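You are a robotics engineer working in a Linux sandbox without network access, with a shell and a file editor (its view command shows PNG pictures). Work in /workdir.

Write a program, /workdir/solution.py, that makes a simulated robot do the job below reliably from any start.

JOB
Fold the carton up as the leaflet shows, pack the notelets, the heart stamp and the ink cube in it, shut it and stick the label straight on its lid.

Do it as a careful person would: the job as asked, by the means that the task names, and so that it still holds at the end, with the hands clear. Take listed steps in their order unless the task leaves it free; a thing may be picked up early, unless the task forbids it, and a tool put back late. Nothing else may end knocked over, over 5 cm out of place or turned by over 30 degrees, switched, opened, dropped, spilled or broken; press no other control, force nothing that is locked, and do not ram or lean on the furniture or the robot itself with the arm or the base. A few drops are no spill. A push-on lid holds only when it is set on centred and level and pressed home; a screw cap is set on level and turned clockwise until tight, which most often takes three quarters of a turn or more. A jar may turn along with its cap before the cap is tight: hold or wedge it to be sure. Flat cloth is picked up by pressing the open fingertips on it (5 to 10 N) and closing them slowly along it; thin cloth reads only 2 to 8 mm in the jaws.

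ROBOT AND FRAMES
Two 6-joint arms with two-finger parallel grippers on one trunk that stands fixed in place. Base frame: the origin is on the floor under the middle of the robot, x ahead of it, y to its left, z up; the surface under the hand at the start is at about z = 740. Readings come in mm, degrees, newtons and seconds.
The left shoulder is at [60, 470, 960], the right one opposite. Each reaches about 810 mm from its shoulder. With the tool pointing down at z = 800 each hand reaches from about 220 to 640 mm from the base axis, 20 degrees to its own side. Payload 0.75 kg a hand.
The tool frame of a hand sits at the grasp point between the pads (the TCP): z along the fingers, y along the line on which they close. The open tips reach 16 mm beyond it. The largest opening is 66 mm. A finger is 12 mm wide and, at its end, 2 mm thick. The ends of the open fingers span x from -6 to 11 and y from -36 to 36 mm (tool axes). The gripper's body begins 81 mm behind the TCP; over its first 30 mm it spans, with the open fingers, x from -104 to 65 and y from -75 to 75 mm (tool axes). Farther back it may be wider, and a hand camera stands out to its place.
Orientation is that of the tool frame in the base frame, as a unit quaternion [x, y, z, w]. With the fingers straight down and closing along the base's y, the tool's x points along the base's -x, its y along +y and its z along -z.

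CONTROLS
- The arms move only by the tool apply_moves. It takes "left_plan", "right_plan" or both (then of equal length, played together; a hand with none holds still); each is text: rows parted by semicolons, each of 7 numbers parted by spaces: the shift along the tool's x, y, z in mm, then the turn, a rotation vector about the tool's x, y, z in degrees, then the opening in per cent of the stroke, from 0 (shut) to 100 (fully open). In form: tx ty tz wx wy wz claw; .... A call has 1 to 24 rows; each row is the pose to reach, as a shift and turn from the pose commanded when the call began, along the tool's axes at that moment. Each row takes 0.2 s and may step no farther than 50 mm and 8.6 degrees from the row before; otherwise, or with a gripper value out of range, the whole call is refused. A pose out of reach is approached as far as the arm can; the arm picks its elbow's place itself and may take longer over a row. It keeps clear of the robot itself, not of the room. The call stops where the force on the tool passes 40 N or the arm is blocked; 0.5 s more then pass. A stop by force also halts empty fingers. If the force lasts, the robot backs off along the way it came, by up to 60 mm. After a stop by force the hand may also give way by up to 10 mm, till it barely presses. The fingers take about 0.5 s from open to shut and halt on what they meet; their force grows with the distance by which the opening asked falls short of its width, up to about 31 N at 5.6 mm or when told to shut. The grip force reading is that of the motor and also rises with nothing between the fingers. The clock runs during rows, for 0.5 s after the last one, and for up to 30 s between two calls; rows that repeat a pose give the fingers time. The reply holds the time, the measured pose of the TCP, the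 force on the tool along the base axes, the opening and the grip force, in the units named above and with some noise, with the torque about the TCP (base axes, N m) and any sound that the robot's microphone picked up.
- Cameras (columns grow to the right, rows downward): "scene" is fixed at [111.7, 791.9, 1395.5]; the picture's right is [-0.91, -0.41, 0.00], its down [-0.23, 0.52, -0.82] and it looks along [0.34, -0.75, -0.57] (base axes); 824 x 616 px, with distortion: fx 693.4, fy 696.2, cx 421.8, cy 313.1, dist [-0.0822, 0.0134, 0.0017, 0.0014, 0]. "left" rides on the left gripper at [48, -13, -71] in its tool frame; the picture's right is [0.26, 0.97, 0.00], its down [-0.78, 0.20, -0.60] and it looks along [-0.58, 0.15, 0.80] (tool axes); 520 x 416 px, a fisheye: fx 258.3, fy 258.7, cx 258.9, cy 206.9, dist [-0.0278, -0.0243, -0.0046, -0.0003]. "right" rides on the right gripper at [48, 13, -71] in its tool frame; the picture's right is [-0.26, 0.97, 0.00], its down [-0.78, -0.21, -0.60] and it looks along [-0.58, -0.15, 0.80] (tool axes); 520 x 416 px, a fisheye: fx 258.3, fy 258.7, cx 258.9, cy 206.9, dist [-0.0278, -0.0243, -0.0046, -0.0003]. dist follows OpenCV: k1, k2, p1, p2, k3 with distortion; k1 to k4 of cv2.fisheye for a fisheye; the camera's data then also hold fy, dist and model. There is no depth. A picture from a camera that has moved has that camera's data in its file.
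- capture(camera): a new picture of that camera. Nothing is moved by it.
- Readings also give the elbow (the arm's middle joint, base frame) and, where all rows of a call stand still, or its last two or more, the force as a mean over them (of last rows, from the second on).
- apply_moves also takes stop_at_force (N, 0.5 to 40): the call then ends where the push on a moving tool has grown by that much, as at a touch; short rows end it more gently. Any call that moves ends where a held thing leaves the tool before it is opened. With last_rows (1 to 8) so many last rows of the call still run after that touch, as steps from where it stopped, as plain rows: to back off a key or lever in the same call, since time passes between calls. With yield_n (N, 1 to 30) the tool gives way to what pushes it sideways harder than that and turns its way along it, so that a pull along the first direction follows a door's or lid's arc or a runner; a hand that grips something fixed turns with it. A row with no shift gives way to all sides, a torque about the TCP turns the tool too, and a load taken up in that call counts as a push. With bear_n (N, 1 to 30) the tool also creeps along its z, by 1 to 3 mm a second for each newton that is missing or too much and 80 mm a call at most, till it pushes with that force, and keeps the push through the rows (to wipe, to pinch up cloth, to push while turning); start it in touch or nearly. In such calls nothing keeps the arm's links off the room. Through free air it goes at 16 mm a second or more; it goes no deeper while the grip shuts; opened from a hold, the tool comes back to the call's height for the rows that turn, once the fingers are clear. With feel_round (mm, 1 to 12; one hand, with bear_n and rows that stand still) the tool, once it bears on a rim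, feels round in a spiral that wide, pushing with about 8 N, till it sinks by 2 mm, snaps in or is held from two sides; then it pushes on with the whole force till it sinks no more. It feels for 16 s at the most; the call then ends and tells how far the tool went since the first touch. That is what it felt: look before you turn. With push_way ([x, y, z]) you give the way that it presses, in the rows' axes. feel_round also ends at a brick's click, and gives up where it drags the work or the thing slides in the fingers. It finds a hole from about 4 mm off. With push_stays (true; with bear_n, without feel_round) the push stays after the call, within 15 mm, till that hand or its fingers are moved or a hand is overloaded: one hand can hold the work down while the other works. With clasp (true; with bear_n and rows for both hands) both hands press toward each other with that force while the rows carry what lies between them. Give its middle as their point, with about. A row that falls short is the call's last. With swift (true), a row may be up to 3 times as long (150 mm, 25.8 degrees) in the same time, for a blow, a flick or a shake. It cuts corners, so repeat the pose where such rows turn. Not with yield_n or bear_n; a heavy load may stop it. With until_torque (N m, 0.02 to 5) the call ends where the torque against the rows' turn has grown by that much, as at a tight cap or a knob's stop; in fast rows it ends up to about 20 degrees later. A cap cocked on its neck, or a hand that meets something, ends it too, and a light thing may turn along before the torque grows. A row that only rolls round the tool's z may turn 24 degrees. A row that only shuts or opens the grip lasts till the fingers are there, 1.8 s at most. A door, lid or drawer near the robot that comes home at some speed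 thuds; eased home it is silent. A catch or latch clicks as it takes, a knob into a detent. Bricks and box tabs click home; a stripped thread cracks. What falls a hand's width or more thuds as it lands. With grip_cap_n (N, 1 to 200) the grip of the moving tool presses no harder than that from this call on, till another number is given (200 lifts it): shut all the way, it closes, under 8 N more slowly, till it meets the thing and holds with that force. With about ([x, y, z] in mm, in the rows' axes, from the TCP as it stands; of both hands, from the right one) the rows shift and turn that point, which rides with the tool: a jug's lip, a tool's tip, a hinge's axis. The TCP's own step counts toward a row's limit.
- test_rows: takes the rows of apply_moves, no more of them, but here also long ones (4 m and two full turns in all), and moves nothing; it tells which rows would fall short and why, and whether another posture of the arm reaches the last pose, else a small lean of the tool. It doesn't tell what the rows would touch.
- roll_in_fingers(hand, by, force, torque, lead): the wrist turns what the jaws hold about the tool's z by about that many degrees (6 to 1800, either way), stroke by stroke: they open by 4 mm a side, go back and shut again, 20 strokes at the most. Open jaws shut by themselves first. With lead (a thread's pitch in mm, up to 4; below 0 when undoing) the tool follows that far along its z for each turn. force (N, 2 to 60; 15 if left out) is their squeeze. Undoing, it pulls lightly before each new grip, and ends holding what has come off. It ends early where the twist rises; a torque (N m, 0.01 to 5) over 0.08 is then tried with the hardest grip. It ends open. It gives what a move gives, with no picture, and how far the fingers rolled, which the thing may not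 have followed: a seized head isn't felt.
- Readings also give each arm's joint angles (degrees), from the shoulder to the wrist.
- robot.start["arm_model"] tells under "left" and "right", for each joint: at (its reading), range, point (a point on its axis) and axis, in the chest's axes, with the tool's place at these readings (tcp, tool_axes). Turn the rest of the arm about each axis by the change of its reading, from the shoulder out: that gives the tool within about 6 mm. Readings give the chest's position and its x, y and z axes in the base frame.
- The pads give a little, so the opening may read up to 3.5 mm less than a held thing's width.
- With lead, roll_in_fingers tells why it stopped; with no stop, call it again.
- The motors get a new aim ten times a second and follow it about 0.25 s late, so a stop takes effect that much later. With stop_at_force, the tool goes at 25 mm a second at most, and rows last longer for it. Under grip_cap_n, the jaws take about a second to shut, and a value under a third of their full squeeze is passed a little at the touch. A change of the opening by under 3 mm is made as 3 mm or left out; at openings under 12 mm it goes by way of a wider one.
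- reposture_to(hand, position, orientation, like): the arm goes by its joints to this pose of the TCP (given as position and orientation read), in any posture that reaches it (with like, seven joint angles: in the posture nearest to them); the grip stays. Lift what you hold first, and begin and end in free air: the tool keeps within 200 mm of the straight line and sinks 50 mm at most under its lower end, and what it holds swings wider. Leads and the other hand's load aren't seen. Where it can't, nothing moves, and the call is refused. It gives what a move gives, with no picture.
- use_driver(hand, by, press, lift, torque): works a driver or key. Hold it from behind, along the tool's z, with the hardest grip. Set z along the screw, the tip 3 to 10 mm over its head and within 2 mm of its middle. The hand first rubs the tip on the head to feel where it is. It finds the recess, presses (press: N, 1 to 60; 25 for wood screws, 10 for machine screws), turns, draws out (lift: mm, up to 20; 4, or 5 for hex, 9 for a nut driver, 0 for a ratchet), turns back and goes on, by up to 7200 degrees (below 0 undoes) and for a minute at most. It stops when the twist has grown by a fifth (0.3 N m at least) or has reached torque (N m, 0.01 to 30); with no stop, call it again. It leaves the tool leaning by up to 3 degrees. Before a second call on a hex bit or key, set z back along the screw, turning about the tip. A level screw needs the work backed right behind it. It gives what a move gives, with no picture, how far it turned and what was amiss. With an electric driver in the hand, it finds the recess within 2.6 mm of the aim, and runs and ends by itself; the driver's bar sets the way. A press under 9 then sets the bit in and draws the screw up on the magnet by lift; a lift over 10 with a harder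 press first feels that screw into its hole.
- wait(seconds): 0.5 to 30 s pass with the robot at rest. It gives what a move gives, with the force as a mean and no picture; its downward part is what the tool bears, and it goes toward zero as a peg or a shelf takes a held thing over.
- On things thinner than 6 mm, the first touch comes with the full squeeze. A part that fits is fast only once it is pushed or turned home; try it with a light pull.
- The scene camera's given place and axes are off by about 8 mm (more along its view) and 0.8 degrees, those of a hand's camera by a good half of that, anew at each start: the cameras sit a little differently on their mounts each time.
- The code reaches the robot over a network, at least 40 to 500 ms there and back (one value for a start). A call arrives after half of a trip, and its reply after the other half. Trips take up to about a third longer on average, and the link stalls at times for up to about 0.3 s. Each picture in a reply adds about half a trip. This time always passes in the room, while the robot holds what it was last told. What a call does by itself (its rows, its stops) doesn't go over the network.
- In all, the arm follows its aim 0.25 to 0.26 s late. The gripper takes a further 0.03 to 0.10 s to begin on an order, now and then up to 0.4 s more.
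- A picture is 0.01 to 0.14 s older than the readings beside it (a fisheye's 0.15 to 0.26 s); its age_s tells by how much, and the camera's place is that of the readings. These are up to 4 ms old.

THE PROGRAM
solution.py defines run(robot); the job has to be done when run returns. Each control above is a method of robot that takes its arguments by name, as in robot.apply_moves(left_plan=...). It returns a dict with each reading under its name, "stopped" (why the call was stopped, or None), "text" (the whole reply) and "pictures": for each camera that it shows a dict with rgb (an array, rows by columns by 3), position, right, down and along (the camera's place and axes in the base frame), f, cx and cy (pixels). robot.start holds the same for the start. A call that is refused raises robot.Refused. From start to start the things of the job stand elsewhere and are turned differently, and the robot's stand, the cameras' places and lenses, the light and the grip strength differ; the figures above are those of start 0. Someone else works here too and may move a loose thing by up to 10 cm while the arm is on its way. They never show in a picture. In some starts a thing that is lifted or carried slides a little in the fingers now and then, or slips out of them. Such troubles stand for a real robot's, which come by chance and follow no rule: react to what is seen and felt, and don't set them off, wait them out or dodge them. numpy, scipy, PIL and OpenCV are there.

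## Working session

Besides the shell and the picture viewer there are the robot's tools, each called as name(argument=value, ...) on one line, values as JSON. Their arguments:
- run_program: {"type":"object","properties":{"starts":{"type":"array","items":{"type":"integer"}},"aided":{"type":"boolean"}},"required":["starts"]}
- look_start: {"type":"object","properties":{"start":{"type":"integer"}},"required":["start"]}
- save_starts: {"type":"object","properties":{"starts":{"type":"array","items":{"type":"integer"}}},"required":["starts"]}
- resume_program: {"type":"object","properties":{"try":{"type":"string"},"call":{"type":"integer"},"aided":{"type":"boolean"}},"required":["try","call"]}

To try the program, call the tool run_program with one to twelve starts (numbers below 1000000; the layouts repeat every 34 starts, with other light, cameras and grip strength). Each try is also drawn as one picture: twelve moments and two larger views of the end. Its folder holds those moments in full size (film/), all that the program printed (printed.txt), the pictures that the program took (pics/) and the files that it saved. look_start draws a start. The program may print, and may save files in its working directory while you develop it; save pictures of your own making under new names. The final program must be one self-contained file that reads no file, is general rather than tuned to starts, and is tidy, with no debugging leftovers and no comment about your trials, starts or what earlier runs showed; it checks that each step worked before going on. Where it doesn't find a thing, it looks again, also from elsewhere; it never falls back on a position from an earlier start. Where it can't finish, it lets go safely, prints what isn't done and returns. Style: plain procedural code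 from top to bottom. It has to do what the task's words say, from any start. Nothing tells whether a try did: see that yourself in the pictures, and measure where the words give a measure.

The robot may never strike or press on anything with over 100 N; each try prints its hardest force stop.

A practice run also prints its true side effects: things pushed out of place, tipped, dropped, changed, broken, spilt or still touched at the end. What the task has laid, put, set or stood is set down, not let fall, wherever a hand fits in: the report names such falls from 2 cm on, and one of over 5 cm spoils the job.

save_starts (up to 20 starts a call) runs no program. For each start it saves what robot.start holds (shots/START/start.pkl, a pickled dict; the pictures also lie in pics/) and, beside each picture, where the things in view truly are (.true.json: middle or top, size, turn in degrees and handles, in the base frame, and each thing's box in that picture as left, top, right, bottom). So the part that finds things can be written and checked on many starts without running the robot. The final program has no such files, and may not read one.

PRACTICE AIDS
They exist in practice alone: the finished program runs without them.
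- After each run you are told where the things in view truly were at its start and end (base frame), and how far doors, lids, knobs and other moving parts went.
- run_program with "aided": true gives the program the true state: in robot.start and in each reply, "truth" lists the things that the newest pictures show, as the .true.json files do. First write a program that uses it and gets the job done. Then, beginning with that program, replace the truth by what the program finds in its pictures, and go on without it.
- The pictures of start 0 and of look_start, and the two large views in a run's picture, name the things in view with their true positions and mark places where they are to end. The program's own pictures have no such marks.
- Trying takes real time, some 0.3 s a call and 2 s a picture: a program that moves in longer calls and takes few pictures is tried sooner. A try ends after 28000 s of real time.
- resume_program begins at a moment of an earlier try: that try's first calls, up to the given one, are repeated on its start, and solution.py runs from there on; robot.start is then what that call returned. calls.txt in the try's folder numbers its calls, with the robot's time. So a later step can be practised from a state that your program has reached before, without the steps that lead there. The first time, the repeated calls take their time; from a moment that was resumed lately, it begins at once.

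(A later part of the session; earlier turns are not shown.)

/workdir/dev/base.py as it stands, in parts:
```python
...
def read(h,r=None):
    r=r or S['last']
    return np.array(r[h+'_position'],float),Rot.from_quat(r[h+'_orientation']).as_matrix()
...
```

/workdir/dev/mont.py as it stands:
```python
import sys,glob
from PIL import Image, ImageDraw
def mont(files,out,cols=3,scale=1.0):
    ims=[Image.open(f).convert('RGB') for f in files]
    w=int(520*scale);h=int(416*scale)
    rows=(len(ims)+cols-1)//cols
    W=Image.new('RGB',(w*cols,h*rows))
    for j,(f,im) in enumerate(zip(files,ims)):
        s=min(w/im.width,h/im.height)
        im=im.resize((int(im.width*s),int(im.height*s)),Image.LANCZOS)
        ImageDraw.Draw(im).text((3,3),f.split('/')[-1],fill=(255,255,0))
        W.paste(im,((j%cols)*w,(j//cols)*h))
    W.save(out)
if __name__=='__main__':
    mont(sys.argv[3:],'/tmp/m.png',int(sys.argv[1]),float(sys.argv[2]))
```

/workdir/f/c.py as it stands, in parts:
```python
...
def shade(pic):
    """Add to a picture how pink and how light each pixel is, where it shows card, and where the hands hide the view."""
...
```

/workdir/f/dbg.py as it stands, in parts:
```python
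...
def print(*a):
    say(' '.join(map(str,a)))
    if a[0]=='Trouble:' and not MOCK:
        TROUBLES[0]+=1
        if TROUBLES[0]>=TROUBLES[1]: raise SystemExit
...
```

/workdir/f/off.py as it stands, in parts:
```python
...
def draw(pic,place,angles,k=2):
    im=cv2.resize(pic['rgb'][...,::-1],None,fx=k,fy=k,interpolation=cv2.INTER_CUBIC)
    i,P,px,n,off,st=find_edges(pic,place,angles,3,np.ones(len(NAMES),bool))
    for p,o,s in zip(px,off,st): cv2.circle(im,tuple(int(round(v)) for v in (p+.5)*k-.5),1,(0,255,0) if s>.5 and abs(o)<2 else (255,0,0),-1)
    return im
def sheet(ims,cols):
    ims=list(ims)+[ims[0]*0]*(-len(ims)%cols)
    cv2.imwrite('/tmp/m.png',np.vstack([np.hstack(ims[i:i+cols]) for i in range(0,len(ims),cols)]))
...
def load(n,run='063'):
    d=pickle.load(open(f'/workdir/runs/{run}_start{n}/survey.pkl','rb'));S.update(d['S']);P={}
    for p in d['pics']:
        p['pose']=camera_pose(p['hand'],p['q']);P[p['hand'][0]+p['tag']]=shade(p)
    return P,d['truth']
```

```bash
cd /workdir/f; cat d.py dbg.py b fake.py off.py; ls /workdir/runs | tail -8
```

```text
# ---------------------------------------------------------------- finding the other things

def rectangle(u, v, width, depth):
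    return np.array([(-1, -1), (1, -1), (1, 1), (-1, 1)]) * [width / 2, depth / 2] + [u, v]


def heart(v, width):
    t = np.linspace(0, 2 * np.pi, 40)
    return np.c_[16 * np.sin(t) ** 3, 13 * np.cos(t) - 5 * np.cos(2 * t) - 2 * np.cos(3 * t) - np.cos(4 * t) + 2.5] * width / 32 + [0, v]


WHITE, MAT = (235, 235, 232), (100, 118, 120)
SIZE = {'notelets': (36, 56, 18), 'heart stamp': (30, 30, 22), 'ink cube': (34, 34, 19), 'label': (48, 70, 0.5)}
BOARD, FEEDER = (140, 300, 6), (120, 118, 75)
# How each thing looks from above, with a little of what lies round it: colours and outlines, painted in order.
TOPS = {
    'notelets': [(MAT, rectangle(0, 0, 41, 61)), (WHITE, rectangle(0, 0, 36, 56)), ((55, 130, 70), rectangle(0, 0, 36, 22)),
                 ((120, 170, 130), rectangle(0, 0, 29, 4))],
    'heart stamp': [((130, 120, 100), rectangle(0, 0, 34, 34)), ((235, 200, 145), rectangle(0, 0, 30, 30)), ((35, 32, 30), heart(0, 19))],
    'ink cube': [((80, 85, 100), rectangle(0, 0, 38, 38)), ((100, 60, 145), rectangle(0, 0, 34, 34)), (WHITE, rectangle(0, 0, 29, 29)),
                 ((200, 190, 215), rectangle(0, 5.5, 18, 7)), ((195, 180, 210), rectangle(0, -5, 16, 5))],
    'label': [((70, 75, 88), rectangle(0, 18, 54, 40)), (WHITE, rectangle(0, 0, 48, 70)), ((200, 130, 145), rectangle(0, 0, 42.5, 64.5)),
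              (WHITE, rectangle(0, 0, 39.5, 61.5)), ((185, 55, 75), heart(-14.5, 17)), ((205, 150, 160), rectangle(0, 19, 21, 6)),
              ((205, 145, 155), rectangle(0, 6.5, 31, 5))],
}


def paint(shapes, scale, yaw=0):
    """An image (rows along y, columns along x) of turned shapes round its middle, and how much of each pixel they cover."""
    half = int(max(np.linalg.norm(corners, axis=1).max() for _, corners in shapes) / scale) + 1
    image = np.zeros((8 * half + 4, 8 * half + 4, 4), 'float32')
    for colour, corners in shapes:
        turned = corners @ rot('z', yaw)[:2, :2].T * 4 / scale + 4 * half + 1.5
        cv2.fillPoly(image, [np.round(8 * turned).astype('int32')], (*np.resize(colour, 3).tolist(), 1), shift=3)
    image = cv2.resize(image, None, fx=0.25, fy=0.25, interpolation=cv2.INTER_AREA)
    return image[..., :3] / np.maximum(image[..., 3:], 1e-6), image[..., 3]


def level_grid(low, high, scale, z):
    x, y = np.meshgrid(np.arange(low[0], high[0], scale), np.arange(low[1], high[1], scale))
    return np.dstack([x, y, 0 * x + z])


def vivid(rgb):
    """Colours with their hue made stronger."""
    rgb = np.float32(rgb)
    return 2.5 * rgb - 1.5 * rgb.mean(-1, keepdims=True)


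def fit_top(pic, name, guess):
    """Refine the middle of a thing's top and its yaw (x, y, z, yaw) at the height z; returns them and the likeness, up to 1."""
    colours, cover = paint(TOPS[name], 1)
    flat = np.argwhere(cover > 0.9)[:, ::-1] - len(cover) // 2
    wanted = vivid(colours[cover > 0.9])
    wanted = unit((wanted - wanted.mean()).ravel())
    image, eye = vivid(cv2.GaussianBlur(pic['rgb'], (0, 0), 0.6)), pic['pose'][0]

    def middle(x):
        return eye + (np.r_[x[:2], guess[2]] - eye) * (1 - x[2] / (eye[2] - guess[2]))

    def unlike(x):
        seen = sample(image, project(pic, np.c_[flat, 0 * flat[:, 0]] @ rot('z', x[3]).T + middle(x))[None]).ravel()
        return -wanted @ unit(seen - seen.mean() + 1e-6) + 0.01 * (x[2] / 6) ** 2
    start = np.r_[guess[:2], 0, guess[3]]
    fit = minimize(unlike, start, method='Nelder-Mead',
                   options=dict(initial_simplex=start + np.vstack([np.zeros(4), np.diag([2, 2, 3, 6])]), xatol=0.1, fatol=1, maxfev=160))
    return np.r_[fit.x[:2], guess[2], fit.x[3]], -fit.fun


def find_top(pic, name, z, low, high):
    """Look for a thing with its top near height z between two corners; returns (x, y, z, yaw) and the likeness."""
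    grid = level_grid(low, high, 2.5, z)
    view = vivid(sample(cv2.GaussianBlur(pic['rgb'], (0, 0), 0.8), project(pic, grid)))
    scores, yaws = [], np.arange(0, 360, 15)
    for yaw in yaws:
        colours, cover = paint(TOPS[name], 2.5, yaw)
        pattern = (vivid(colours) - vivid(colours)[cover > 0.5].mean()) * cover[..., None]
        total, square = [cv2.filter2D(view_power.mean(2), -1, cover) for view_power in (view, view ** 2)]
        match = sum(cv2.filter2D(view[..., k], -1, pattern[..., k]) for k in range(3)) - pattern.sum() * total / cover.sum()
        scores.append(match / np.sqrt(np.maximum(square - total ** 2 / cover.sum(), 0) + 400 * cover.sum()))
    best, turn, fits = np.max(scores, 0), np.argmax(scores, 0), []
    for _ in range(3):
        spot = np.unravel_index(best.argmax(), best.shape)
        fits.append(fit_top(pic, name, np.r_[grid[spot], yaws[turn[spot]]]))
        best[np.linalg.norm(grid - grid[spot], axis=2) < 20] = -np.inf
    return max(fits, key=lambda fit: fit[1])


def find_shape(grid, evidence, shapes, yaws):
    """The x, y and yaw at which weighted shapes gather the most evidence from a map of the table."""
    best = (-np.inf, None)
    for yaw in yaws:
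        weights, cover = paint(shapes, 5, yaw)
        pattern = weights[..., 0] * cover
        score = cv2.filter2D(np.float32(evidence), -1, pattern, borderType=cv2.BORDER_CONSTANT)
        if score.max() > best[0]:
            best = score.max(), np.r_[grid[np.unravel_index(score.argmax(), score.shape)][:2], yaw]
    return best[1]


def map_table(pics):
    """Note where the parts board, the leaflet and the table's front edge are."""
    grid = level_grid((100, -750), (950, 700), 5, TABLE + 3)
    sums, weights = np.zeros((3,) + grid.shape[:2]), 0.02
    for pic in pics:
        pixels = project(pic, grid)
        r, g, b = np.moveaxis(np.float32(sample(pic['rgb'], pixels)), 2, 0)
        total, eye = r + g + b + 30, pic['pose'][0]
        weight = (sample(pic['hidden'], pixels, 1) < 0.1) * ((eye[2] - TABLE) / np.linalg.norm(grid - eye, axis=2)) ** 2
        wood = (r - b > 0.07 * total) & (g - b > 0.03 * total) & (weight > 0.3)
        warm = (r - b) / total
        bright, usual = (np.median(total[wood]), np.median(warm[wood])) if wood.any() else (450, 0.13)
        board = (warm < usual - 0.08) & (g + b - 2 * r > -0.04 * total) & (total < bright) & (total > 0.55 * bright)
        white = (abs(warm) < 0.06) & (abs(r - g) < 0.035 * total) & (total > 0.95 * bright)
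        sums += weight * np.array([2 * board - 1, 2 * white - 1, np.clip(np.log(total / bright), -0.6, 0)])
        weights = weights + weight
    board, white, light = sums / weights
    board = find_shape(grid, board, [(-1, rectangle(0, 0, BOARD[0] + 50, BOARD[1] + 50)), (1, rectangle(0, 0, *BOARD[:2]))], np.arange(0, 180, 3))
    foot = find_shape(grid, white, [(-1, rectangle(0, -7, 500, 66)), (1, rectangle(0, 13, 420, 26))], np.arange(-130, -49, 2))
    edge = find_shape(grid, light * (grid[..., 0] < 450), [(-1, rectangle(0, -8, 700, 16)), (1, rectangle(0, 8, 700, 16))], [-90])
    S['things']['board'] = box((*board[:2], TABLE - 20), board[2], np.add(BOARD, (0, 0, 46)))
    S['things']['leaflet'] = box(np.r_[foot[:2], TABLE] + rot('z', foot[2]) @ rot('x', 54) @ [0, 150, -27], foot[2], (430, 360, 60), 54)
    S['table edge'] = edge[0]


def spot_thing(pic, name, low=(150, -750), high=(850, 700)):
    """Look in a picture for the label or a thing to pack, between two corners, and note where it is; False if it is not there."""
    size = SIZE[name]
    spot, likeness = find_top(pic, name, TABLE + (FEEDER if name == 'label' else BOARD)[2] + size[2], low, high)
    if likeness < 0.72:
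        return False
    if name == 'label':
        S['things']['feeder'] = box(np.r_[spot[:2], TABLE + FEEDER[2] / 2] + rot('z', spot[3]) @ [0, 48, 0], spot[3], FEEDER)
    elif box_gap(np.r_[spot[:2], TABLE], *S['things']['board']) > 0:
        spot[:3] = on_level(pic, project(pic, spot[:3]), TABLE + size[2])
    S['things'][name] = box(spot[:3] - [0, 0, size[2] / 2], spot[3], size)
    return True


def spot_again(h, name):
    """Look for a thing round where it was; returns how far it has moved."""
    before = S['things'][name][0]
    if not spot_thing(look(h), name, before[:2] - 140, before[:2] + 140):
        del S['things'][name]
        raise Failed('the %s is not where it was' % name)
    return np.linalg.norm(S['things'][name][0] - before)


def search(name, pics=()):
    """Find a thing in these pictures, or else from one new view after another."""
    h = 'left' if name == 'label' else 'right'
    if any(spot_thing(pic, name) for pic in pics if pic['hand'] == h):
        return
    for x, y in [(380, 330), (380, 160), (520, 260), (520, 440), (320, 480), (400, 0)]:
        pose = over(x, -SIDE[h] * y, 200, tilt(0, -10, -90))
        if is_free(h, pose):
            travel(h, pose)
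            if spot_thing(look(h), name):
                return
    raise Failed('the %s is nowhere to be seen' % name)


# ---------------------------------------------------------------- development aids
import pickle, os, sys, time
np.set_printoptions(precision=1, suppress=True, linewidth=220)
MOCK = False; RESUME = None; STOP = 99; TRUE = {}; LOG = []; QUIET = False
def short(n): return ''.join(w[0] for w in n.split()) if ' ' in n else n[:2]
def long_name(n): return n[7:].replace(' wall top',' top').replace(' lid wing',' wing').replace(' wall','').replace(' flap','')
def true_place(truth):
    T={t['name']:t for t in truth or []}
    K={'carton':(0,0),'carton front wall':(0,-46),'carton back wall':(0,46),'carton left outer wall':(-75.7,0),'carton right outer wall':(75.7,0)}
    N=[n for n in T if n in K]
    if 'carton' not in T and len(N)<2: return None
    if 'carton' in T and len(N)<3: return np.r_[T['carton']['centre'][:2],T['carton']['yaw']]
    A=np.array([K[n] for n in N],float);B=np.array([T[n].get('pivot',T[n]['centre'])[:2] for n in N])
    a=(A-A.mean(0))@[1,1j];b=(B-B.mean(0))@[1,1j];yaw=np.angle((b*a.conj()).sum())
    if 'carton' in T: yaw=np.radians(T['carton']['yaw']+np.clip((np.degrees(yaw)-T['carton']['yaw']+180)%360-180,-.5,.5))
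    c=B.mean(0)@[1,1j]-np.exp(1j*yaw)*(A.mean(0)@[1,1j])
    return np.array([c.real,c.imag,np.degrees(yaw)])
class Spy:
    def __init__(s,robot): s.r=robot;s.start=robot.start;s.Refused=robot.Refused;s.n=0;s.truth=robot.start.get('truth');s.t=0
    def __getattr__(s,name):
        f=getattr(s.r,name)
        def g(**kw):
            r=f(**kw);s.n+=1;s.truth=r.get('truth');s.t=r.get('time',s.t)
            TRUE.update({t['name']:t for t in s.truth or []})
            if not MOCK and 'left_position' in r and S.get('offset'):
                old=S['reply'];S['reply']=r;o,M=frame(S['place'])
                say('   %d %s %s'%(s.n,[fr.f_code.co_name for fr in frames()][::-1][-3:],' '.join('%s%s e%s w%.1f g%.0f f%s'%(h[0],local(h),M.T@(now(h)[0]+now(h)[1]@TIP-aim(h)[0]-aim(h)[1]@TIP),opening(h),r[h+'_grip_force'],np.array(r[h+'_ft_force']).round()) for h in HANDS if local(h)[2]<100))+' '+' '.join('%s=%.0f'%(short(long_name(t['name'])),t['now']) for t in s.truth or [] if 'now' in t and t['name'].startswith('carton') and abs(t['now'])>3),False);S['reply']=old
            for k in r:
                if not k.startswith(('left_','right_','chest','left joints','right joints')) and k not in('text','time','truth','pictures','taken','stops so far') and r[k]: say('   NOTE %d %s %s'%(s.n,k,str(r[k])[:150]),k!='heard' or r[k]!='click')
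            return r
        return g
def frames():
    f=sys._getframe(2)
    while f:
        if f.f_code.co_name not in('g','send','follow','wrapped','<module>','insist','run','_run','<lambda>') and f.f_globals is globals(): yield f
        f=f.f_back
_print=print
def say(text,loud=True):
    if loud: _print(text)
    if not MOCK:
        with open('log.txt','a') as f: f.write(text+'\n')
TROUBLES=[0,3]
def print(*a):
    say(' '.join(map(str,a)))
    if a[0]=='Trouble:' and not MOCK:
        TROUBLES[0]+=1
        if TROUBLES[0]>=TROUBLES[1]: raise SystemExit
_track,_observe,_insist,_run,_spot_thing,_calibrate,_best_place,_drag,_look,_label_in_hand,_slid,_find_top=track,observe,insist,run,spot_thing,calibrate,best_place,drag,look,label_in_hand,slid,find_top
LAST={}
def track(pics,place,angles,unsure):
    fit=_track(pics,place,angles,unsure);LAST['q']=fit[2]
    pickle.dump(dict(pic={k:v for k,v in pics[0].items() if k not in('rgb','pink','light','card','hidden','small')},place=place,angles=angles,unsure=unsure,fit=fit,truth=S['robot'].truth),open('trk_%d.pkl'%S['robot'].n,'wb'))
    return fit
def look(h):
    pic=_look(h);pic['n']=S['robot'].n;return pic
def observe(h,*a):
    if MOCK:
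        view=a[0] if a else parked
        if view: visit(h,view(h))
        look(h);return 0
    try: return _observe(h,*a)
    finally:
        t=S['robot'].truth or [];p=true_place(t);T={long_name(x['name']):x['now'] for x in t if 'now' in x and x['name'].startswith('carton')}
        bad={k for k in T if k in S['angles'] and abs(T[k]-S['angles'][k])>7}
        e=None if p is None else S['place']-p
        say(' [%d] %s q%.2f %s e%s %s'%(S['robot'].n,h[0],LAST.get('q',0),S['place'].round().astype(int),e,' '.join('%s %.0f/%.0f'%(short(k),S['angles'][k],T.get(k,np.nan)) for k in NAMES if k in S['unsure'] or k in bad)),not QUIET or LAST.get('q',0)<.7 or bool(bad&set(S['unsure'])))
def spot_thing(pic,name,*a):
    ok=_spot_thing(pic,name,*a)
    if ok and name in TRUE: say('   spot %s %.2f e%s'%(name,LAST['like'],(S['things'][name][0]-TRUE[name]['centre'])),bool(a))
    elif not ok: say('   no %s %.2f [%d]'%(name,LAST['like'],pic['n']),bool(a))
    return ok
def find_top(pic,name,z,low,high):
    if MOCK: return np.r_[(np.array(low)+high)/2,z,S['place'][2]],.9
    r=_find_top(pic,name,z,low,high);LAST['like']=r[1];say('   top %s %s %.2f [%d] true %s'%(name,r[0],r[1],pic['n'],{k:TRUE[name].get(k) for k in('centre','yaw','tilt')} if name in TRUE else ''),False)
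    pickle.dump(dict(pic={k:v for k,v in pic.items() if k not in('rgb','pink','light','card','hidden','small')},args=(name,z,low,high),r=r),open('top_%d_%s.pkl'%(pic['n'],name[:3]),'wb'));return r
def calibrate(groups):
    r=_calibrate(groups);p=true_place(list(TRUE.values()))
    print('   cal',[len(g[1]) for g in groups],'misfit %.1f'%r[1],r[0],'e',None if p is None else r[0]-p);return r
def best_place(needs):
    r=_best_place(needs);LAST.setdefault('costs',[]).append(r[0]);return r
def drag(goal):
    print('   drag',S['place'].round(),'->',goal,'cost %.0f'%min(LAST['costs']));LAST['costs']=[];_drag(goal)
def label_in_hand(h,style):
    r=_label_in_hand(h,style) if not MOCK else (style,0,57);print('   in hand',style,r,'%.2f'%LAST.get('like',0));return r
def slid(h,name,style):
    r=_slid(h,name,style);print('   slid',style,r,'%.2f'%LAST.get('like',0));return r
COUNT=[0]
def insist(step,*a):
    k=COUNT[0];COUNT[0]+=1;R=S['robot']
    if RESUME and k<RESUME[1]: return
    if k>=STOP: raise SystemExit
    if not MOCK: pickle.dump(dict({key:v for key,v in S.items() if key not in('robot','reply','hold')},n=R.n,hold=S['hold'] and (S['hold'][0],S['hold'][1].__name__),reply={key:v for key,v in S['reply'].items() if key!='pictures'}),open('mark_%d.pkl'%k,'wb'))
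    t0=time.process_time();LAST['costs']=[];n0=R.n;TROUBLES[0]=0
    if not MOCK: print('#%d'%k,step.__name__,*a,'call',R.n,'t %.0f'%R.t)
    _insist(step,*a)
    if MOCK: print('#%d'%k,step.__name__,*a,'t %.0f'%R.t,'cpu %.0f'%(time.process_time()-t0),'cost %.0f'%min(LAST['costs'][-2:] or [0]),S['hold'] and S['hold'][0])
_begin=begin
def begin(robot):
    _begin(robot) if not RESUME else S.update(robot=robot)
    if RESUME:
        st=pickle.load(open('/workdir/runs/%s/mark_%d.pkl'%RESUME,'rb'));robot.n=st.pop('n');S.update(st)
        if S['hold']: S['hold']=(S['hold'][0],globals()[S['hold'][1]])
def run(robot):
    if MOCK: exec(open('/workdir/f/fake.py').read(),globals())
    try: _run(Spy(robot))
    except SystemExit: pass
    if not MOCK: print('end call',S['robot'].n,'t %.0f'%S['robot'].t)
cd /workdir/f; cat a.py b.py c.py d.py e.py g.py dbg.py > ../solution.py; echo "$1" >> ../solution.py; python3 -m pyflakes ../solution.py 2>/dev/null | head; python3 -c "exec(open('/workdir/solution.py').read())"
def survey():
    n=int(sys.argv[1]);T=pickle.load(open('/workdir/dev/truth.pkl','rb'))[n];f='/workdir/runs/063_start%d/survey.pkl'%n
    for h in HANDS: travel(h,view_pose(h,ASIDE))
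    c=T['carton'];S['place']=np.r_[c['centre'][:2],c['yaw']]
    if os.path.exists(f):
        d=pickle.load(open(f,'rb'));keep=S['offset'],S['mount'];S['offset'],S['mount']=d['S']['offset'],d['S']['mount'];pics=[]
        for p in d['pics'][:8]: p['pose']=camera_pose(p['hand'],p['q']);pics.append(shade(p))
        S['offset'],S['mount']=keep;map_table(pics)
    else:
        P=np.array([T[k]['centre'][:2] for k in('notelets','heart stamp','ink cube')]);d=P[2]-P[0]
        S['things']['board']=box((*P.mean(0),720),np.degrees(np.arctan2(d[1],d[0]))+90,(140,300,52))
        x=carton_points()[:,0].max()+25;S['table edge']=min(c['centre'][0]-85,250)
        S['things']['leaflet']=box(np.r_[x,0,TABLE]+rot('z',-90)@rot('x',54)@[0,150,-27],-90,(430,360,60),54)
    for k in SIZE: S['things'][k]=box(T[k]['centre'],T[k]['yaw'],SIZE[k])
    l=T['label'];S['things']['feeder']=box(np.r_[l['centre'][:2],TABLE+37.5]+rot('z',l['yaw'])@[0,48,0],l['yaw'],FEEDER)
    print('   views',len(take_views(LOW_VIEWS,np.clip(S['place'][0],320,400),np.clip(S['place'][1],-80,80))))
def look(h): wait(.5);S['robot'].capture(camera=h);return {}
def spot_again(h,name): look(h);return 0
def still_held(h,name): pass
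def opening(h):
    f=sys._getframe(1)
    return {'pinch':56,'touch':5,'take':SIZE.get(f.f_locals.get('name'),[0])[0]}.get(f.f_code.co_name,S['reply'][h+'_width'])
_latch=latch
def latch(h): _latch(h);S['clicked']=True
import pickle,glob,time,sys
exec(''.join(open('/workdir/f/'+f).read() for f in ('a.py','b.py','c.py','d.py')))
np.set_printoptions(precision=1,suppress=True,linewidth=220)
def draw(pic,place,angles,k=2):
    im=cv2.resize(pic['rgb'][...,::-1],None,fx=k,fy=k,interpolation=cv2.INTER_CUBIC)
    i,P,px,n,off,st=find_edges(pic,place,angles,3,np.ones(len(NAMES),bool))
    for p,o,s in zip(px,off,st): cv2.circle(im,tuple(int(round(v)) for v in (p+.5)*k-.5),1,(0,255,0) if s>.5 and abs(o)<2 else (255,0,0),-1)
    return im
def sheet(ims,cols):
    ims=list(ims)+[ims[0]*0]*(-len(ims)%cols)
    cv2.imwrite('/tmp/m.png',np.vstack([np.hstack(ims[i:i+cols]) for i in range(0,len(ims),cols)]))
STARTS=[26,22,31,8,3,13,30,18,5,21,7,19]
def load(n,run='063'):
    d=pickle.load(open(f'/workdir/runs/{run}_start{n}/survey.pkl','rb'));S.update(d['S']);P={}
    for p in d['pics']:
        p['pose']=camera_pose(p['hand'],p['q']);P[p['hand'][0]+p['tag']]=shade(p)
    return P,d['truth']
063_start31
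063_start5
063_start7
063_start8
064_start45
064_start53
064_start56
064_start65
```

```bash
cd /workdir/runs/064_start45; cat printed.txt | head -40; grep -n "drag\|touch" log.txt | head -40
```

```text
#0 survey call 0 t 0
   cal [8] misfit 0.3 [357.2  29.8 -90.6] e [-4.8 -3.2 -0.6]
   cal [14] misfit 0.4 [359.1  29.9 -90.6] e [-2.9 -3.1 -0.6]
#1 raise_wall back call 48 t 92
   drag [359.  30. -91.] -> [ 344.   72. -100.] cost 5
 [52] r q0.85 [360  30 -91] e[-2.3 -3.  -0.7] 
 [61] l q0.79 [346  61 -92] e[-2.2 -2.7 -0.9] 
   drag [346.  61. -92.] -> [ 344.   72. -100.] cost 5
 [65] r q0.87 [346  61 -92] e[-1.9 -3.1 -0.7] 
 [74] l q0.79 [344  69 -92] e[-1.7 -2.2 -0.5] 
   drag [344.  69. -92.] -> [ 344.   72. -100.] cost 5
 [77] r q0.86 [344  68 -92] e[-1.5 -3.3 -0.5] 
 [86] l q0.82 [343  70 -93] e[-2.  -2.3 -0.4] 
 [90] l q0.80 [343  70 -93] e[-2.3 -2.  -0.4] 
 [95] l q0.82 [341  69 -92] e[-2.5 -2.5 -0.3] ba 0/0 lbe -2/nan
 [105] l q0.99 [343  67 -93] e[-1.8 -3.6 -0.6] ba 0/0 lbe 12/20
 [118] l q0.73 [343  68 -93] e[-2.2 -2.7 -0.5] ba 56/56 lbe 9/nan
#2 raise_wall front call 118 t 226
   drag [343.  68. -93.] -> [ 440.   24. -100.] cost 5
 [124] r q0.78 [343  68 -93] e[-1.9 -3.6 -0.7] 
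 [133] l q0.76 [431  22 -98] e[-2.5 -3.9 -0.7] 
   drag [431.  22. -98.] -> [ 440.   24. -100.] cost 4
 [137] r q0.78 [432  21 -97] e[-2.5 -4.3 -0.6] 
 [146] l q0.72 [438  23 -99] e[-2.1 -3.3 -0.6] 
 [149] l q0.72 [438  23 -99] e[-2.2 -3.3 -0.8] 
 [154] l q0.68 [438  23 -99] e[-2.6 -3.5 -0.6] fr 1/0 lfe -1/nan
 [164] l q0.72 [437  21 -99] e[-3.1 -4.  -0.6] fr 2/-0 lfe 22/19
 [178] l q0.80 [ 439   21 -100] e[-2.  -3.9 -0.5] fr 72/71 lfe 5/nan
#3 set_back_wall call 178 t 336
   drag [ 439.   21. -100.] -> [404.  56. -80.] cost 4
 [184] r q0.80 [ 439   21 -100] e[-2.  -4.3 -0.9] 
 [193] l q0.77 [400  59 -97] e[-2.6 -3.  -0.6] 
   drag [400.  59. -97.] -> [404.  72. -80.] cost 4
 [197] r q0.84 [401  58 -97] e[-1.8 -4.4 -0.8] 
 [206] l q0.80 [401  76 -95] e[-2.  -3.5 -0.8] 
   drag [401.  76. -95.] -> [404.  88. -80.] cost 3
 [209] r q0.82 [402  75 -96] e[-1.4 -4.3 -1. ] 
 [218] l q0.76 [400  94 -94] e[-1.5 -4.1 -0.3] 
   drag [400.  94. -94.] -> [404.  88. -80.] cost 3
 [222] r q0.86 [401  93 -94] e[-0.8 -4.1 -0.9] 
55:   drag [359.  30. -91.] -> [ 344.   72. -100.] cost 5
56:   49 ['touch', 'visit', 'travel']  
57:   50 ['drag', 'touch', 'travel'] l[-21.1  -0.2  78.8] e[-1.1 -0.3  1.7] w66.0 g0 f[-5.  6.  2.] 
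60:   53 ['drag', 'touch', 'go'] l[-16.4   0.8  10.9] e[-1.4  0.8  0.4] w66.0 g0 f[-5.  7.  3.] 
61:   54 ['drag', 'touch', 'go'] l[-16.2   0.8   2.7] e[-1.2  0.8  0.2] w66.0 g0 f[-5.  6.  4.] 
62:   55 ['drag', 'touch', 'press'] l[-17.1  -0.1   1.7] e[-0.8 -0.9 -1. ] w66.0 g0 f[ 6. -6.  8.] 
63:   56 ['arrange', 'drag', 'drag'] l[-61.  -16.9   1.9] e[-2.4 -3.4  0.3] w66.0 g0 f[  6. -10.   7.] 
64:   57 ['drag', 'release', 'press'] l[-18.5  -3.4   2. ] e[0.4 0.4 0.1] w65.9 g0 f[ 3. -3. -2.] 
65:   58 ['drag', 'drag', 'release'] l[-17.   -1.7  61.8] e[ 1.4  1.7 -0.2] w66.0 g0 f[-0.  1. -5.] 
69:   drag [346.  61. -92.] -> [ 344.   72. -100.] cost 5
70:   62 ['touch', 'visit', 'travel']  
71:   63 ['drag', 'touch', 'travel'] l[-19.1  -1.8  79.4] e[ 1.  -1.8  2.3] w66.0 g0 f[-6.  7.  2.] 
74:   66 ['drag', 'touch', 'go'] l[-14.6   0.6  11.8] e[0.4 0.6 1.3] w66.0 g0 f[-5.  6.  2.] 
75:   67 ['drag', 'touch', 'go'] l[-13.7   1.4   3.9] e[1.3 1.4 1.4] w66.0 g0 f[-4.  4.  3.] 
76:   68 ['drag', 'touch', 'press'] l[-15.3  -0.2   2. ] e[-1.6 -1.6 -1.9] w66.0 g0 f[ 2. -2.  5.] 
77:   69 ['arrange', 'drag', 'drag'] l[-29.   -3.9   1.8] e[-2.9 -3.4 -0.2] w66.0 g0 f[ 5. -9.  4.] 
78:   70 ['drag', 'release', 'press'] l[-17.7  -4.1   2. ] e[-0.1 -0.   0.2] w65.9 g0 f[ 0.  0. -1.] 
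79:   71 ['drag', 'drag', 'release'] l[-16.8  -2.6  62.6] e[0.9 1.4 0.6] w66.0 g0 f[-1.  1. -5.] 
83:   drag [344.  69. -92.] -> [ 344.   72. -100.] cost 5
84:   75 ['drag', 'touch', 'travel'] l[-19.3   0.6  77.4] e[0.7 0.6 0.3] w66.0 g0 f[-6.  7.  2.] 
87:   78 ['drag', 'touch', 'go'] l[-15.5   0.9  10.9] e[-0.5  0.9  0.4] w66.0 g0 f[-5.  6.  3.] 
88:   79 ['drag', 'touch', 'go'] l[-14.2   2.    3.9] e[0.8 2.  1.4] w66.0 g0 f[-4.  4.  4.] 
89:   80 ['drag', 'touch', 'press'] l[-15.9   0.3   2.1] e[-1.6 -1.7 -1.8] w66.0 g0 f[ 0. -1.  5.] 
90:   81 ['arrange', 'drag', 'drag'] l[-21.8  -0.1   2. ] e[-2.  -2.6 -0.1] w65.4 g0 f[-8.  4. 18.] 
91:   82 ['drag', 'release', 'press'] l[-17.3  -2.7   2.3] e[ 0.1 -0.2  0.3] w65.7 g0 f[-0.  0. -1.] 
92:   83 ['drag', 'drag', 'release'] l[-16.6  -1.9  61.2] e[ 0.8  0.8 -1.1] w66.0 g0 f[-1.  0. -5.] 
96:   87 ['touch', 'visit', 'travel']  
97:   88 ['prepare', 'touch', 'travel'] r[151.6  -2.7  78.1] e[ 0.1 -2.8  0.5] w66.0 g0 f[1. 2. 4.] 
100:   91 ['prepare', 'touch', 'go'] r[143.4  -0.3  12.8] e[ 0.4 -0.3  0.8] w66.0 g0 f[-4. -6.  3.] 
101:   92 ['prepare', 'touch', 'go'] r[142.3   0.2   4.9] e[-0.7  0.2  0.9] w66.0 g0 f[-4. -6.  4.] 
102:   93 ['prepare', 'touch', 'press'] r[144.7  -1.5   3.1] e[ 2.4 -1.7 -1.8] w66.0 g0 f[ 2.  3. 13.] 
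129:   drag [343.  68. -93.] -> [ 440.   24. -100.] cost 5
130:   119 ['drag', 'release', 'press'] r[143.5  -1.    3.6] e[-0.4 -0.   0.7] w66.0 g0 f[ 1.  0. -1.] ba=55 lw=-4
131:   120 ['drag', 'drag', 'release'] r[143.3  -1.   63.4] e[-0.2  0.  -0.2] w66.0 g0 f[-0. -1. -5.] lw=-4 ba=55
133:   122 ['drag', 'touch', 'travel'] l[-16.8  -0.7  77.1] e[ 3.3 -0.8  0. ] w43.9 g0 f[-6.  5.  2.] ba=55 lbe=10 lw=-4
136:   125 ['drag', 'touch', 'go'] l[-16.2   1.1  10.4] e[-1.2  1.1 -0.1] w43.9 g0 f[-4.  6.  2.] ba=55 lbe=10 lw=-4
137:   126 ['drag', 'touch', 'go'] l[-13.8   1.6   3.4] e[1.2 1.6 0.9] w43.9 g0 f[-1.  4.  3.] ba=55 lbe=10
138:   127 ['drag', 'touch', 'press'] l[-14.7   0.6   2. ] e[-0.9 -1.  -1.4] w43.9 g0 f[ 2. -3.  5.] ba=55 lbe=10
139:   128 ['arrange', 'drag', 'drag'] l[ 25.9 101.6   1.8] e[ 1.6 -0.  -0.2] w44.1 g0 f[-13.  10.  16.] ba=50 lbe=10 lw=-4
140:   129 ['drag', 'release', 'press'] l[-13.2   2.5   2.2] e[-0.2  1.7  0.4] w43.9 g0 f[-5.  6. -0.] ba=50 lbe=10 lw=-4
```

```bash
cd /workdir/runs/064_start45; ls; ls film pics | head -60; cat ../064_start65/printed.txt
```

```text
calls.txt
film
film.png
log.txt
mark_0.pkl
mark_1.pkl
mark_2.pkl
mark_3.pkl
pics
printed.txt
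solution.py
top_4_hea.pkl
top_4_ink.pkl
top_4_not.pkl
top_8_lab.pkl
trk_105.pkl
trk_118.pkl
trk_124.pkl
trk_133.pkl
trk_137.pkl
trk_146.pkl
trk_149.pkl
trk_154.pkl
trk_164.pkl
trk_178.pkl
trk_184.pkl
trk_193.pkl
trk_197.pkl
trk_206.pkl
trk_209.pkl
trk_218.pkl
trk_222.pkl
trk_231.pkl
trk_240.pkl
trk_244.pkl
trk_253.pkl
trk_256.pkl
trk_265.pkl
trk_268.pkl
trk_277.pkl
trk_280.pkl
trk_289.pkl
trk_52.pkl
trk_61.pkl
trk_65.pkl
trk_74.pkl
trk_77.pkl
trk_86.pkl
trk_90.pkl
trk_95.pkl
film:
00_0s.png
01_25s.png
02_62s.png
03_81s.png
04_113s.png
05_142s.png
06_177s.png
07_221s.png
08_275s.png
09_325s.png
10_403s.png
11_493s.png

pics:
000_left.json
000_left.png
000_right.json
000_right.png
000_scene.json
000_scene.png
004_right.json
004_right.png
009_left.json
009_left.png
013_left.json
013_left.png
017_left.json
017_left.png
020_left.json
020_left.png
025_right.json
025_right.png
029_right.json
029_right.png
033_right.json
033_right.png
038_left.json
038_left.png
042_left.json
042_left.png
046_left.json
046_left.png
051_right.json
051_right.png
055_right.json
055_right.png
059_right.json
059_right.png
066_right.json
066_right.png
077_left.json
077_left.png
082_right.json
082_right.png
093_left.json
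093_left.png
096_right.json
096_right.png
107_left.json
#0 survey call 0 t 0
   cal [8] misfit 0.3 [ 363.    64.1 -105.8] e [-0.  -1.1 -0.3]
   cal [13] misfit 0.5 [ 363.6   64.6 -105.7] e [ 0.6 -0.6 -0.2]
#1 raise_wall back call 45 t 80
   drag [ 364.   65. -106.] -> [ 356.  120. -100.] cost 4
 [49] r q0.72 [ 364   64 -106] e[ 0.8 -1.1 -0.3] 
 [58] l q0.79 [ 352  119 -113] e[ 0.7  0.6 -0.3] 
 [62] l q0.78 [ 352  118 -113] e[1.1 0.3 0.2] 
 [67] l q0.79 [ 350  117 -112] e[ 1.6 -0.   0. ] ba 0/0 lbe -2/nan
 [77] l q0.99 [ 351  116 -112] e[ 1.9 -1.2 -0.1] ba 0/nan lbe 11/19
 [90] l q0.58 [ 352  117 -113] e[ 1.6 -0.6 -0.4] ba 25/53 lbe 19/nan
 [103] l q0.60 [ 351  119 -113] e[ 1.  -0.1 -0.4] ba 33/49 lbe 12/nan
Trouble: the back wall does not stay up
 [122] l q0.59 [ 350  122 -112] e[ 0.9 -0.  -0.1] ba 34/nan lbe 13/9
 [125] l q0.60 [ 350  122 -112] e[ 1.4 -0.2 -0.6] ba 34/49 lbe 12/nan
 [130] l q0.59 [ 349  119 -112] e[ 1.  -0.3 -0.4] ba 33/48 lbe 13/nan
 [143] l q0.57 [ 347  120 -111] e[ 1.2 -0.4 -0.1] ba 34/48 lbe 12/nan
 [156] l q0.61 [ 346  122 -110] e[ 1.   0.1 -0.3] ba 34/49 lbe 12/nan
Trouble: the back wall does not stay up
end call 166 t 348
```

```bash
cd /workdir/runs/064_start65; python3 ../../dev/mont.py 2 1 pics/000_scene.png film/11*.png pics/004*.png pics/0[0-9][0-9]_right.png 2>/dev/null; ls pics | grep png | tr '\n' ' '; python3 ../../dev/mont.py 2 1 pics/000_scene.png film/11*.png
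```

```text
000_left.png 000_right.png 000_scene.png 004_right.png 009_left.png 012_left.png 016_left.png 019_left.png 025_right.png 028_right.png 032_right.png 037_left.png 041_left.png 045_left.png 050_right.png 054_right.png 061_right.png 072_left.png 077_left.png 083_left.png 095_left.png 111_left.png 127_left.png 149_left.png 152_left.png 158_left.png 173_left.png 187_left.png 
```

View /tmp/m.png

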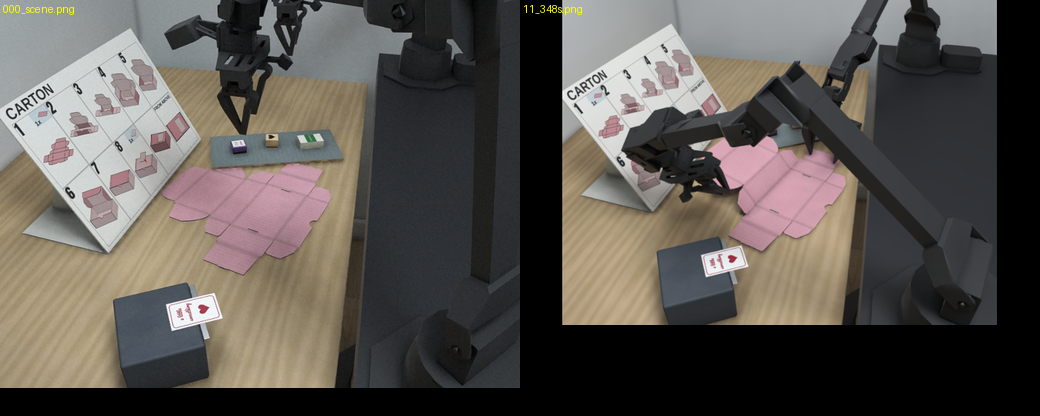

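```bash
cd /workdir/runs/064_start65; python3 ../../dev/mont.py 3 1 pics/025_right.png pics/028_right.png pics/054_right.png pics/061_right.png pics/095_left.png pics/111_left.png; cd /workdir; python3 -c "
import pickle,numpy as np
T=pickle.load(open('dev/truth.pkl','rb'))
print(T[31].keys())
for n in range(34):
    t=T[n];c=t['carton']
    P=np.array([t[k]['centre'] for k in('notelets','heart stamp','ink cube')])
    a=np.radians(c['yaw']);M=np.array([[np.cos(a),-np.sin(a)],[np.sin(a),np.cos(a)]])
    print(n,np.round(c['centre'][:2]),round(c['yaw']),'items uv',np.round((P[:,:2]-c['centre'][:2])@M).tolist(),np.round(P[:,2],1),'label',np.round((np.array(t['label']['centre'][:2])-c['centre'][:2])@M))
"
```

```text
dict_keys(['carton', 'notelets', 'carton inside', 'heart stamp', 'ink cube', 'label', 'carton left outer wall', 'carton left wall top', 'carton left inner wall', 'carton left back ear', 'carton left front ear', 'carton back wall', 'carton front wall', 'carton left lid wing', 'carton lid', 'carton right outer wall'])
0 [304.  48.] -75 items uv [[363.0, 181.0], [344.0, 92.0], [351.0, 12.0]] [755. 757. 755.] label [-299.  185.]
1 [343. -11.] -101 items uv [[353.0, 341.0], [296.0, 271.0], [263.0, 197.0]] [755. 757. 755.] label [-397.  -28.]
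2 [336.  22.] -76 items uv [[451.0, 29.0], [420.0, -56.0], [416.0, -138.0]] [755. 757. 755.] label [-263.   66.]
3 [303. -58.] -113 items uv [[224.0, 210.0], [181.0, 290.0], [124.0, 348.0]] [755. 757. 755.] label [-312.  -82.]
4 [390.  46.] -122 items uv [[385.0, 278.0], [321.0, 342.0], [248.0, 380.0]] [755. 757. 755.] label [-229. -132.]
5 [313. -90.] -58 items uv [[222.0, -166.0], [290.0, -107.0], [334.0, -38.0]] [755. 757. 755.] label [-252.  160.]
6 [322. 152.] -78 items uv [[469.0, 20.0], [412.0, -50.0], [379.0, -125.0]] [755. 757. 755.] label [-246.   88.]
7 [284.  89.] -101 items uv [[422.0, 140.0], [379.0, 219.0], [321.0, 277.0]] [755. 757. 755.] label [-278.    5.]
8 [312. -17.] -61 items uv [[337.0, -158.0], [276.0, -92.0], [206.0, -51.0]] [755. 758. 757.] label [-307.  253.]
9 [ 418. -133.] -114 items uv [[188.0, 101.0], [277.0, 121.0], [347.0, 161.0]] [757. 758. 756.] label [-392. -182.]
10 [375. -50.] -90 items uv [[378.0, 252.0], [344.0, 168.0], [337.0, 87.0]] [755. 757. 755.] label [-321.  -35.]
11 [362.  33.] -90 items uv [[352.0, 45.0], [363.0, 135.0], [349.0, 215.0]] [755. 757. 755.] label [-351.   16.]
12 [387. -72.] -87 items uv [[325.0, -31.0], [412.0, -10.0], [482.0, 32.0]] [755. 757. 755.] label [-324.  -33.]
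13 [366. -27.] -68 items uv [[157.0, -132.0], [241.0, -165.0], [321.0, -171.0]] [757. 758. 756.] label [-418.  147.]
14 [353. -37.] -92 items uv [[366.0, 144.0], [411.0, 65.0], [470.0, 9.0]] [755. 757. 755.] label [-248.   29.]
15 [310.  68.] -104 items uv [[283.0, 78.0], [281.0, 168.0], [254.0, 245.0]] [755. 757. 755.] label [-232.   12.]
16 [351.  64.] -72 items uv [[280.0, -144.0], [324.0, -64.0], [340.0, 16.0]] [755. 757. 755.] label [-294.   85.]
17 [330. -12.] -121 items uv [[322.0, 184.0], [278.0, 263.0], [220.0, 320.0]] [755. 757. 755.] label [-267. -207.]
18 [399.  33.] -63 items uv [[401.0, -19.0], [320.0, 20.0], [240.0, 33.0]] [755. 758. 757.] label [-286.  177.]
19 [275.  44.] -113 items uv [[280.0, 263.0], [360.0, 221.0], [441.0, 206.0]] [755. 757. 755.] label [-253.  -27.]
20 [ 321. -171.] -112 items uv [[196.0, 272.0], [251.0, 200.0], [318.0, 153.0]] [755. 757. 755.] label [-374. -123.]
21 [347.  53.] -103 items uv [[426.0, 175.0], [341.0, 205.0], [260.0, 209.0]] [755. 757. 755.] label [-413.   -2.]
22 [246. -97.] -100 items uv [[308.0, 94.0], [355.0, 171.0], [374.0, 251.0]] [755. 757. 755.] label [-283.   16.]
23 [319.  20.] -100 items uv [[335.0, 110.0], [353.0, 199.0], [345.0, 280.0]] [755. 757. 755.] label [-361.  -87.]
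24 [416. -32.] -114 items uv [[195.0, 187.0], [285.0, 198.0], [359.0, 231.0]] [755. 757. 755.] label [-354. -146.]
25 [361.  59.] -99 items uv [[343.0, 72.0], [323.0, 159.0], [282.0, 230.0]] [755. 757. 755.] label [-276.   26.]
26 [403.  61.] -115 items uv [[256.0, 295.0], [233.0, 382.0], [191.0, 452.0]] [755. 757. 755.] label [-340.  -77.]
27 [319. -16.] -95 items uv [[333.0, 166.0], [394.0, 98.0], [464.0, 57.0]] [755. 757. 755.] label [-295.  -20.]
28 [359.  87.] -92 items uv [[394.0, 85.0], [359.0, 168.0], [307.0, 231.0]] [755. 757. 755.] label [-277.   14.]
29 [ 436. -126.] -106 items uv [[313.0, 123.0], [295.0, 212.0], [256.0, 283.0]] [755. 757. 755.] label [-353.  -96.]
30 [259. 106.] -78 items uv [[482.0, 208.0], [430.0, 133.0], [406.0, 56.0]] [755. 757. 755.] label [-299.  151.]
31 [363.  65.] -106 items uv [[259.0, 29.0], [215.0, 109.0], [157.0, 165.0]] [756. 758. 757.] label [-332.  -55.]
32 [341.  63.] -100 items uv [[466.0, 75.0], [409.0, 146.0], [342.0, 191.0]] [755. 757. 755.] label [-284.  -28.]
33 [ 330. -121.] -61 items uv [[275.0, -24.0], [243.0, -110.0], [239.0, -191.0]] [755. 757. 755.] label [-381.  177.]
```

View /tmp/m.png

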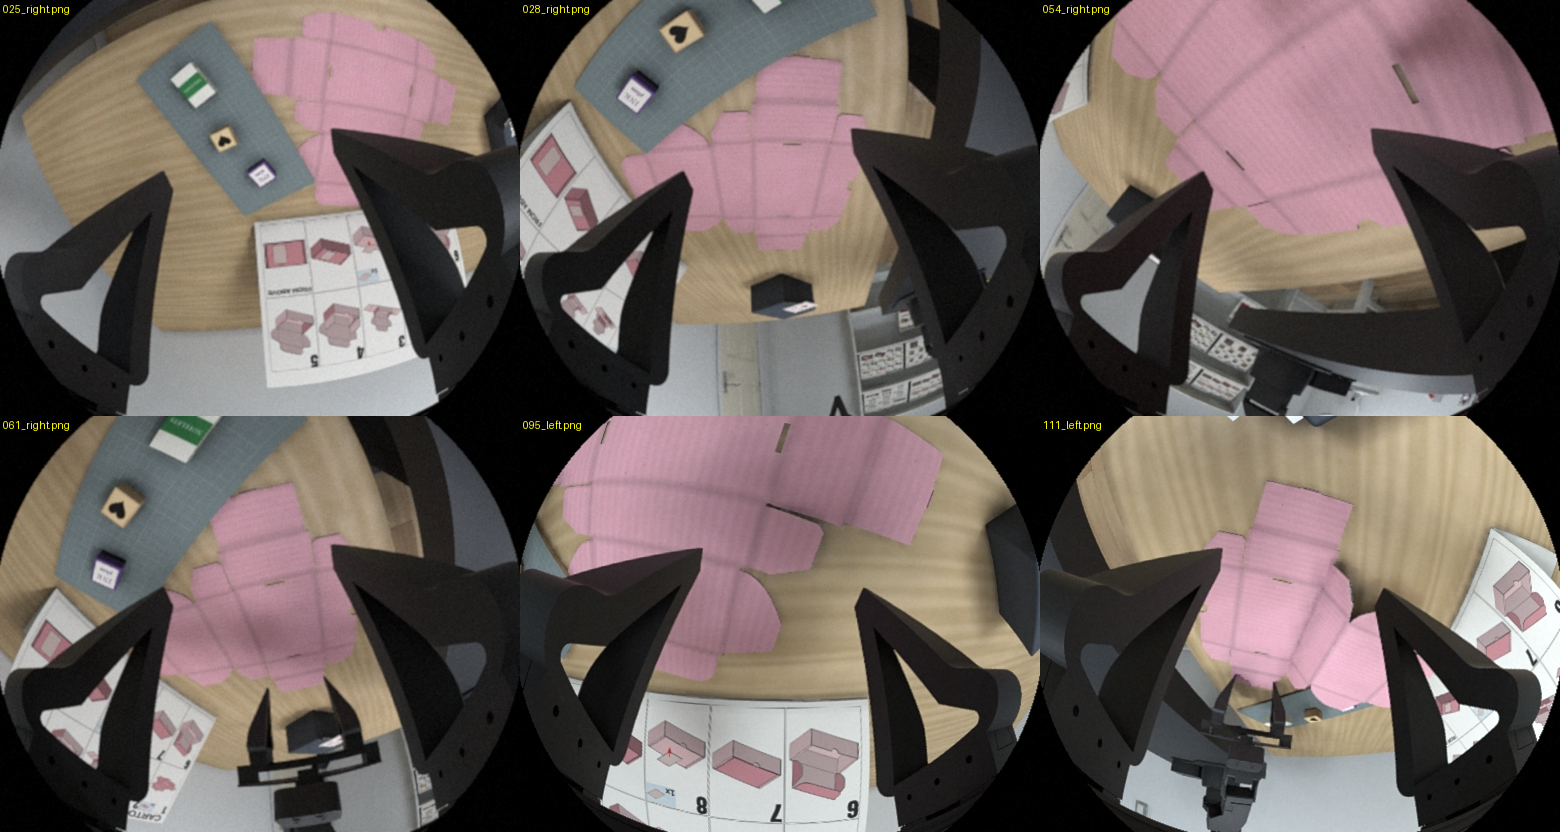

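```bash
cd /workdir/f; cat > t7.py <<'E'
exec(open('off.py').read())
from PIL import Image
def loadtrk(run,n):
    d=pickle.load(open(f'/workdir/runs/{run}/trk_{n}.pkl','rb'))
    calls=[l for l in open(f'/workdir/runs/{run}/calls.txt')]
    import json
    best=None
    for f in sorted(glob.glob(f'/workdir/runs/{run}/pics/*_%s.json'%d['pic']['hand'])):
        j=json.load(open(f))
        e=np.linalg.norm(np.array(j['position'])-d['pic']['position'])
        if best is None or e<best[0]: best=(e,f)
    d['pic']['rgb']=np.array(Image.open(best[1][:-4]+'png').convert('RGB'))
    d['file']=best[1]
    shade(d['pic']);return d
if __name__=='__main__':
    d=loadtrk(sys.argv[1],sys.argv[2]);print(d['file'],d['unsure'],d['fit'][0],d['fit'][2],{k:round(v) for k,v in d['fit'][1].items() if abs(v)>3})
    print({t['name']:t['now'] for t in d['truth'] if 'now' in t and abs(t['now'])>2})
    tr={**d['angles'],**eval(sys.argv[3])} if len(sys.argv)>3 else d['angles']
    sheet([draw(d['pic'],*d['fit'][:2]),draw(d['pic'],d['fit'][0],tr)],2)
E
python3 t7.py 064_start65 90 "dict(back=53)"
```

```text
/workdir/runs/064_start65/pics/111_left.json {'back': (0, 90), 'left back ear': (-10, 45)} [ 352.2  116.9 -113.2] 0.5789473684210527 {'back': 25, 'left back ear': 19}
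{'carton back wall': 52.8}
```

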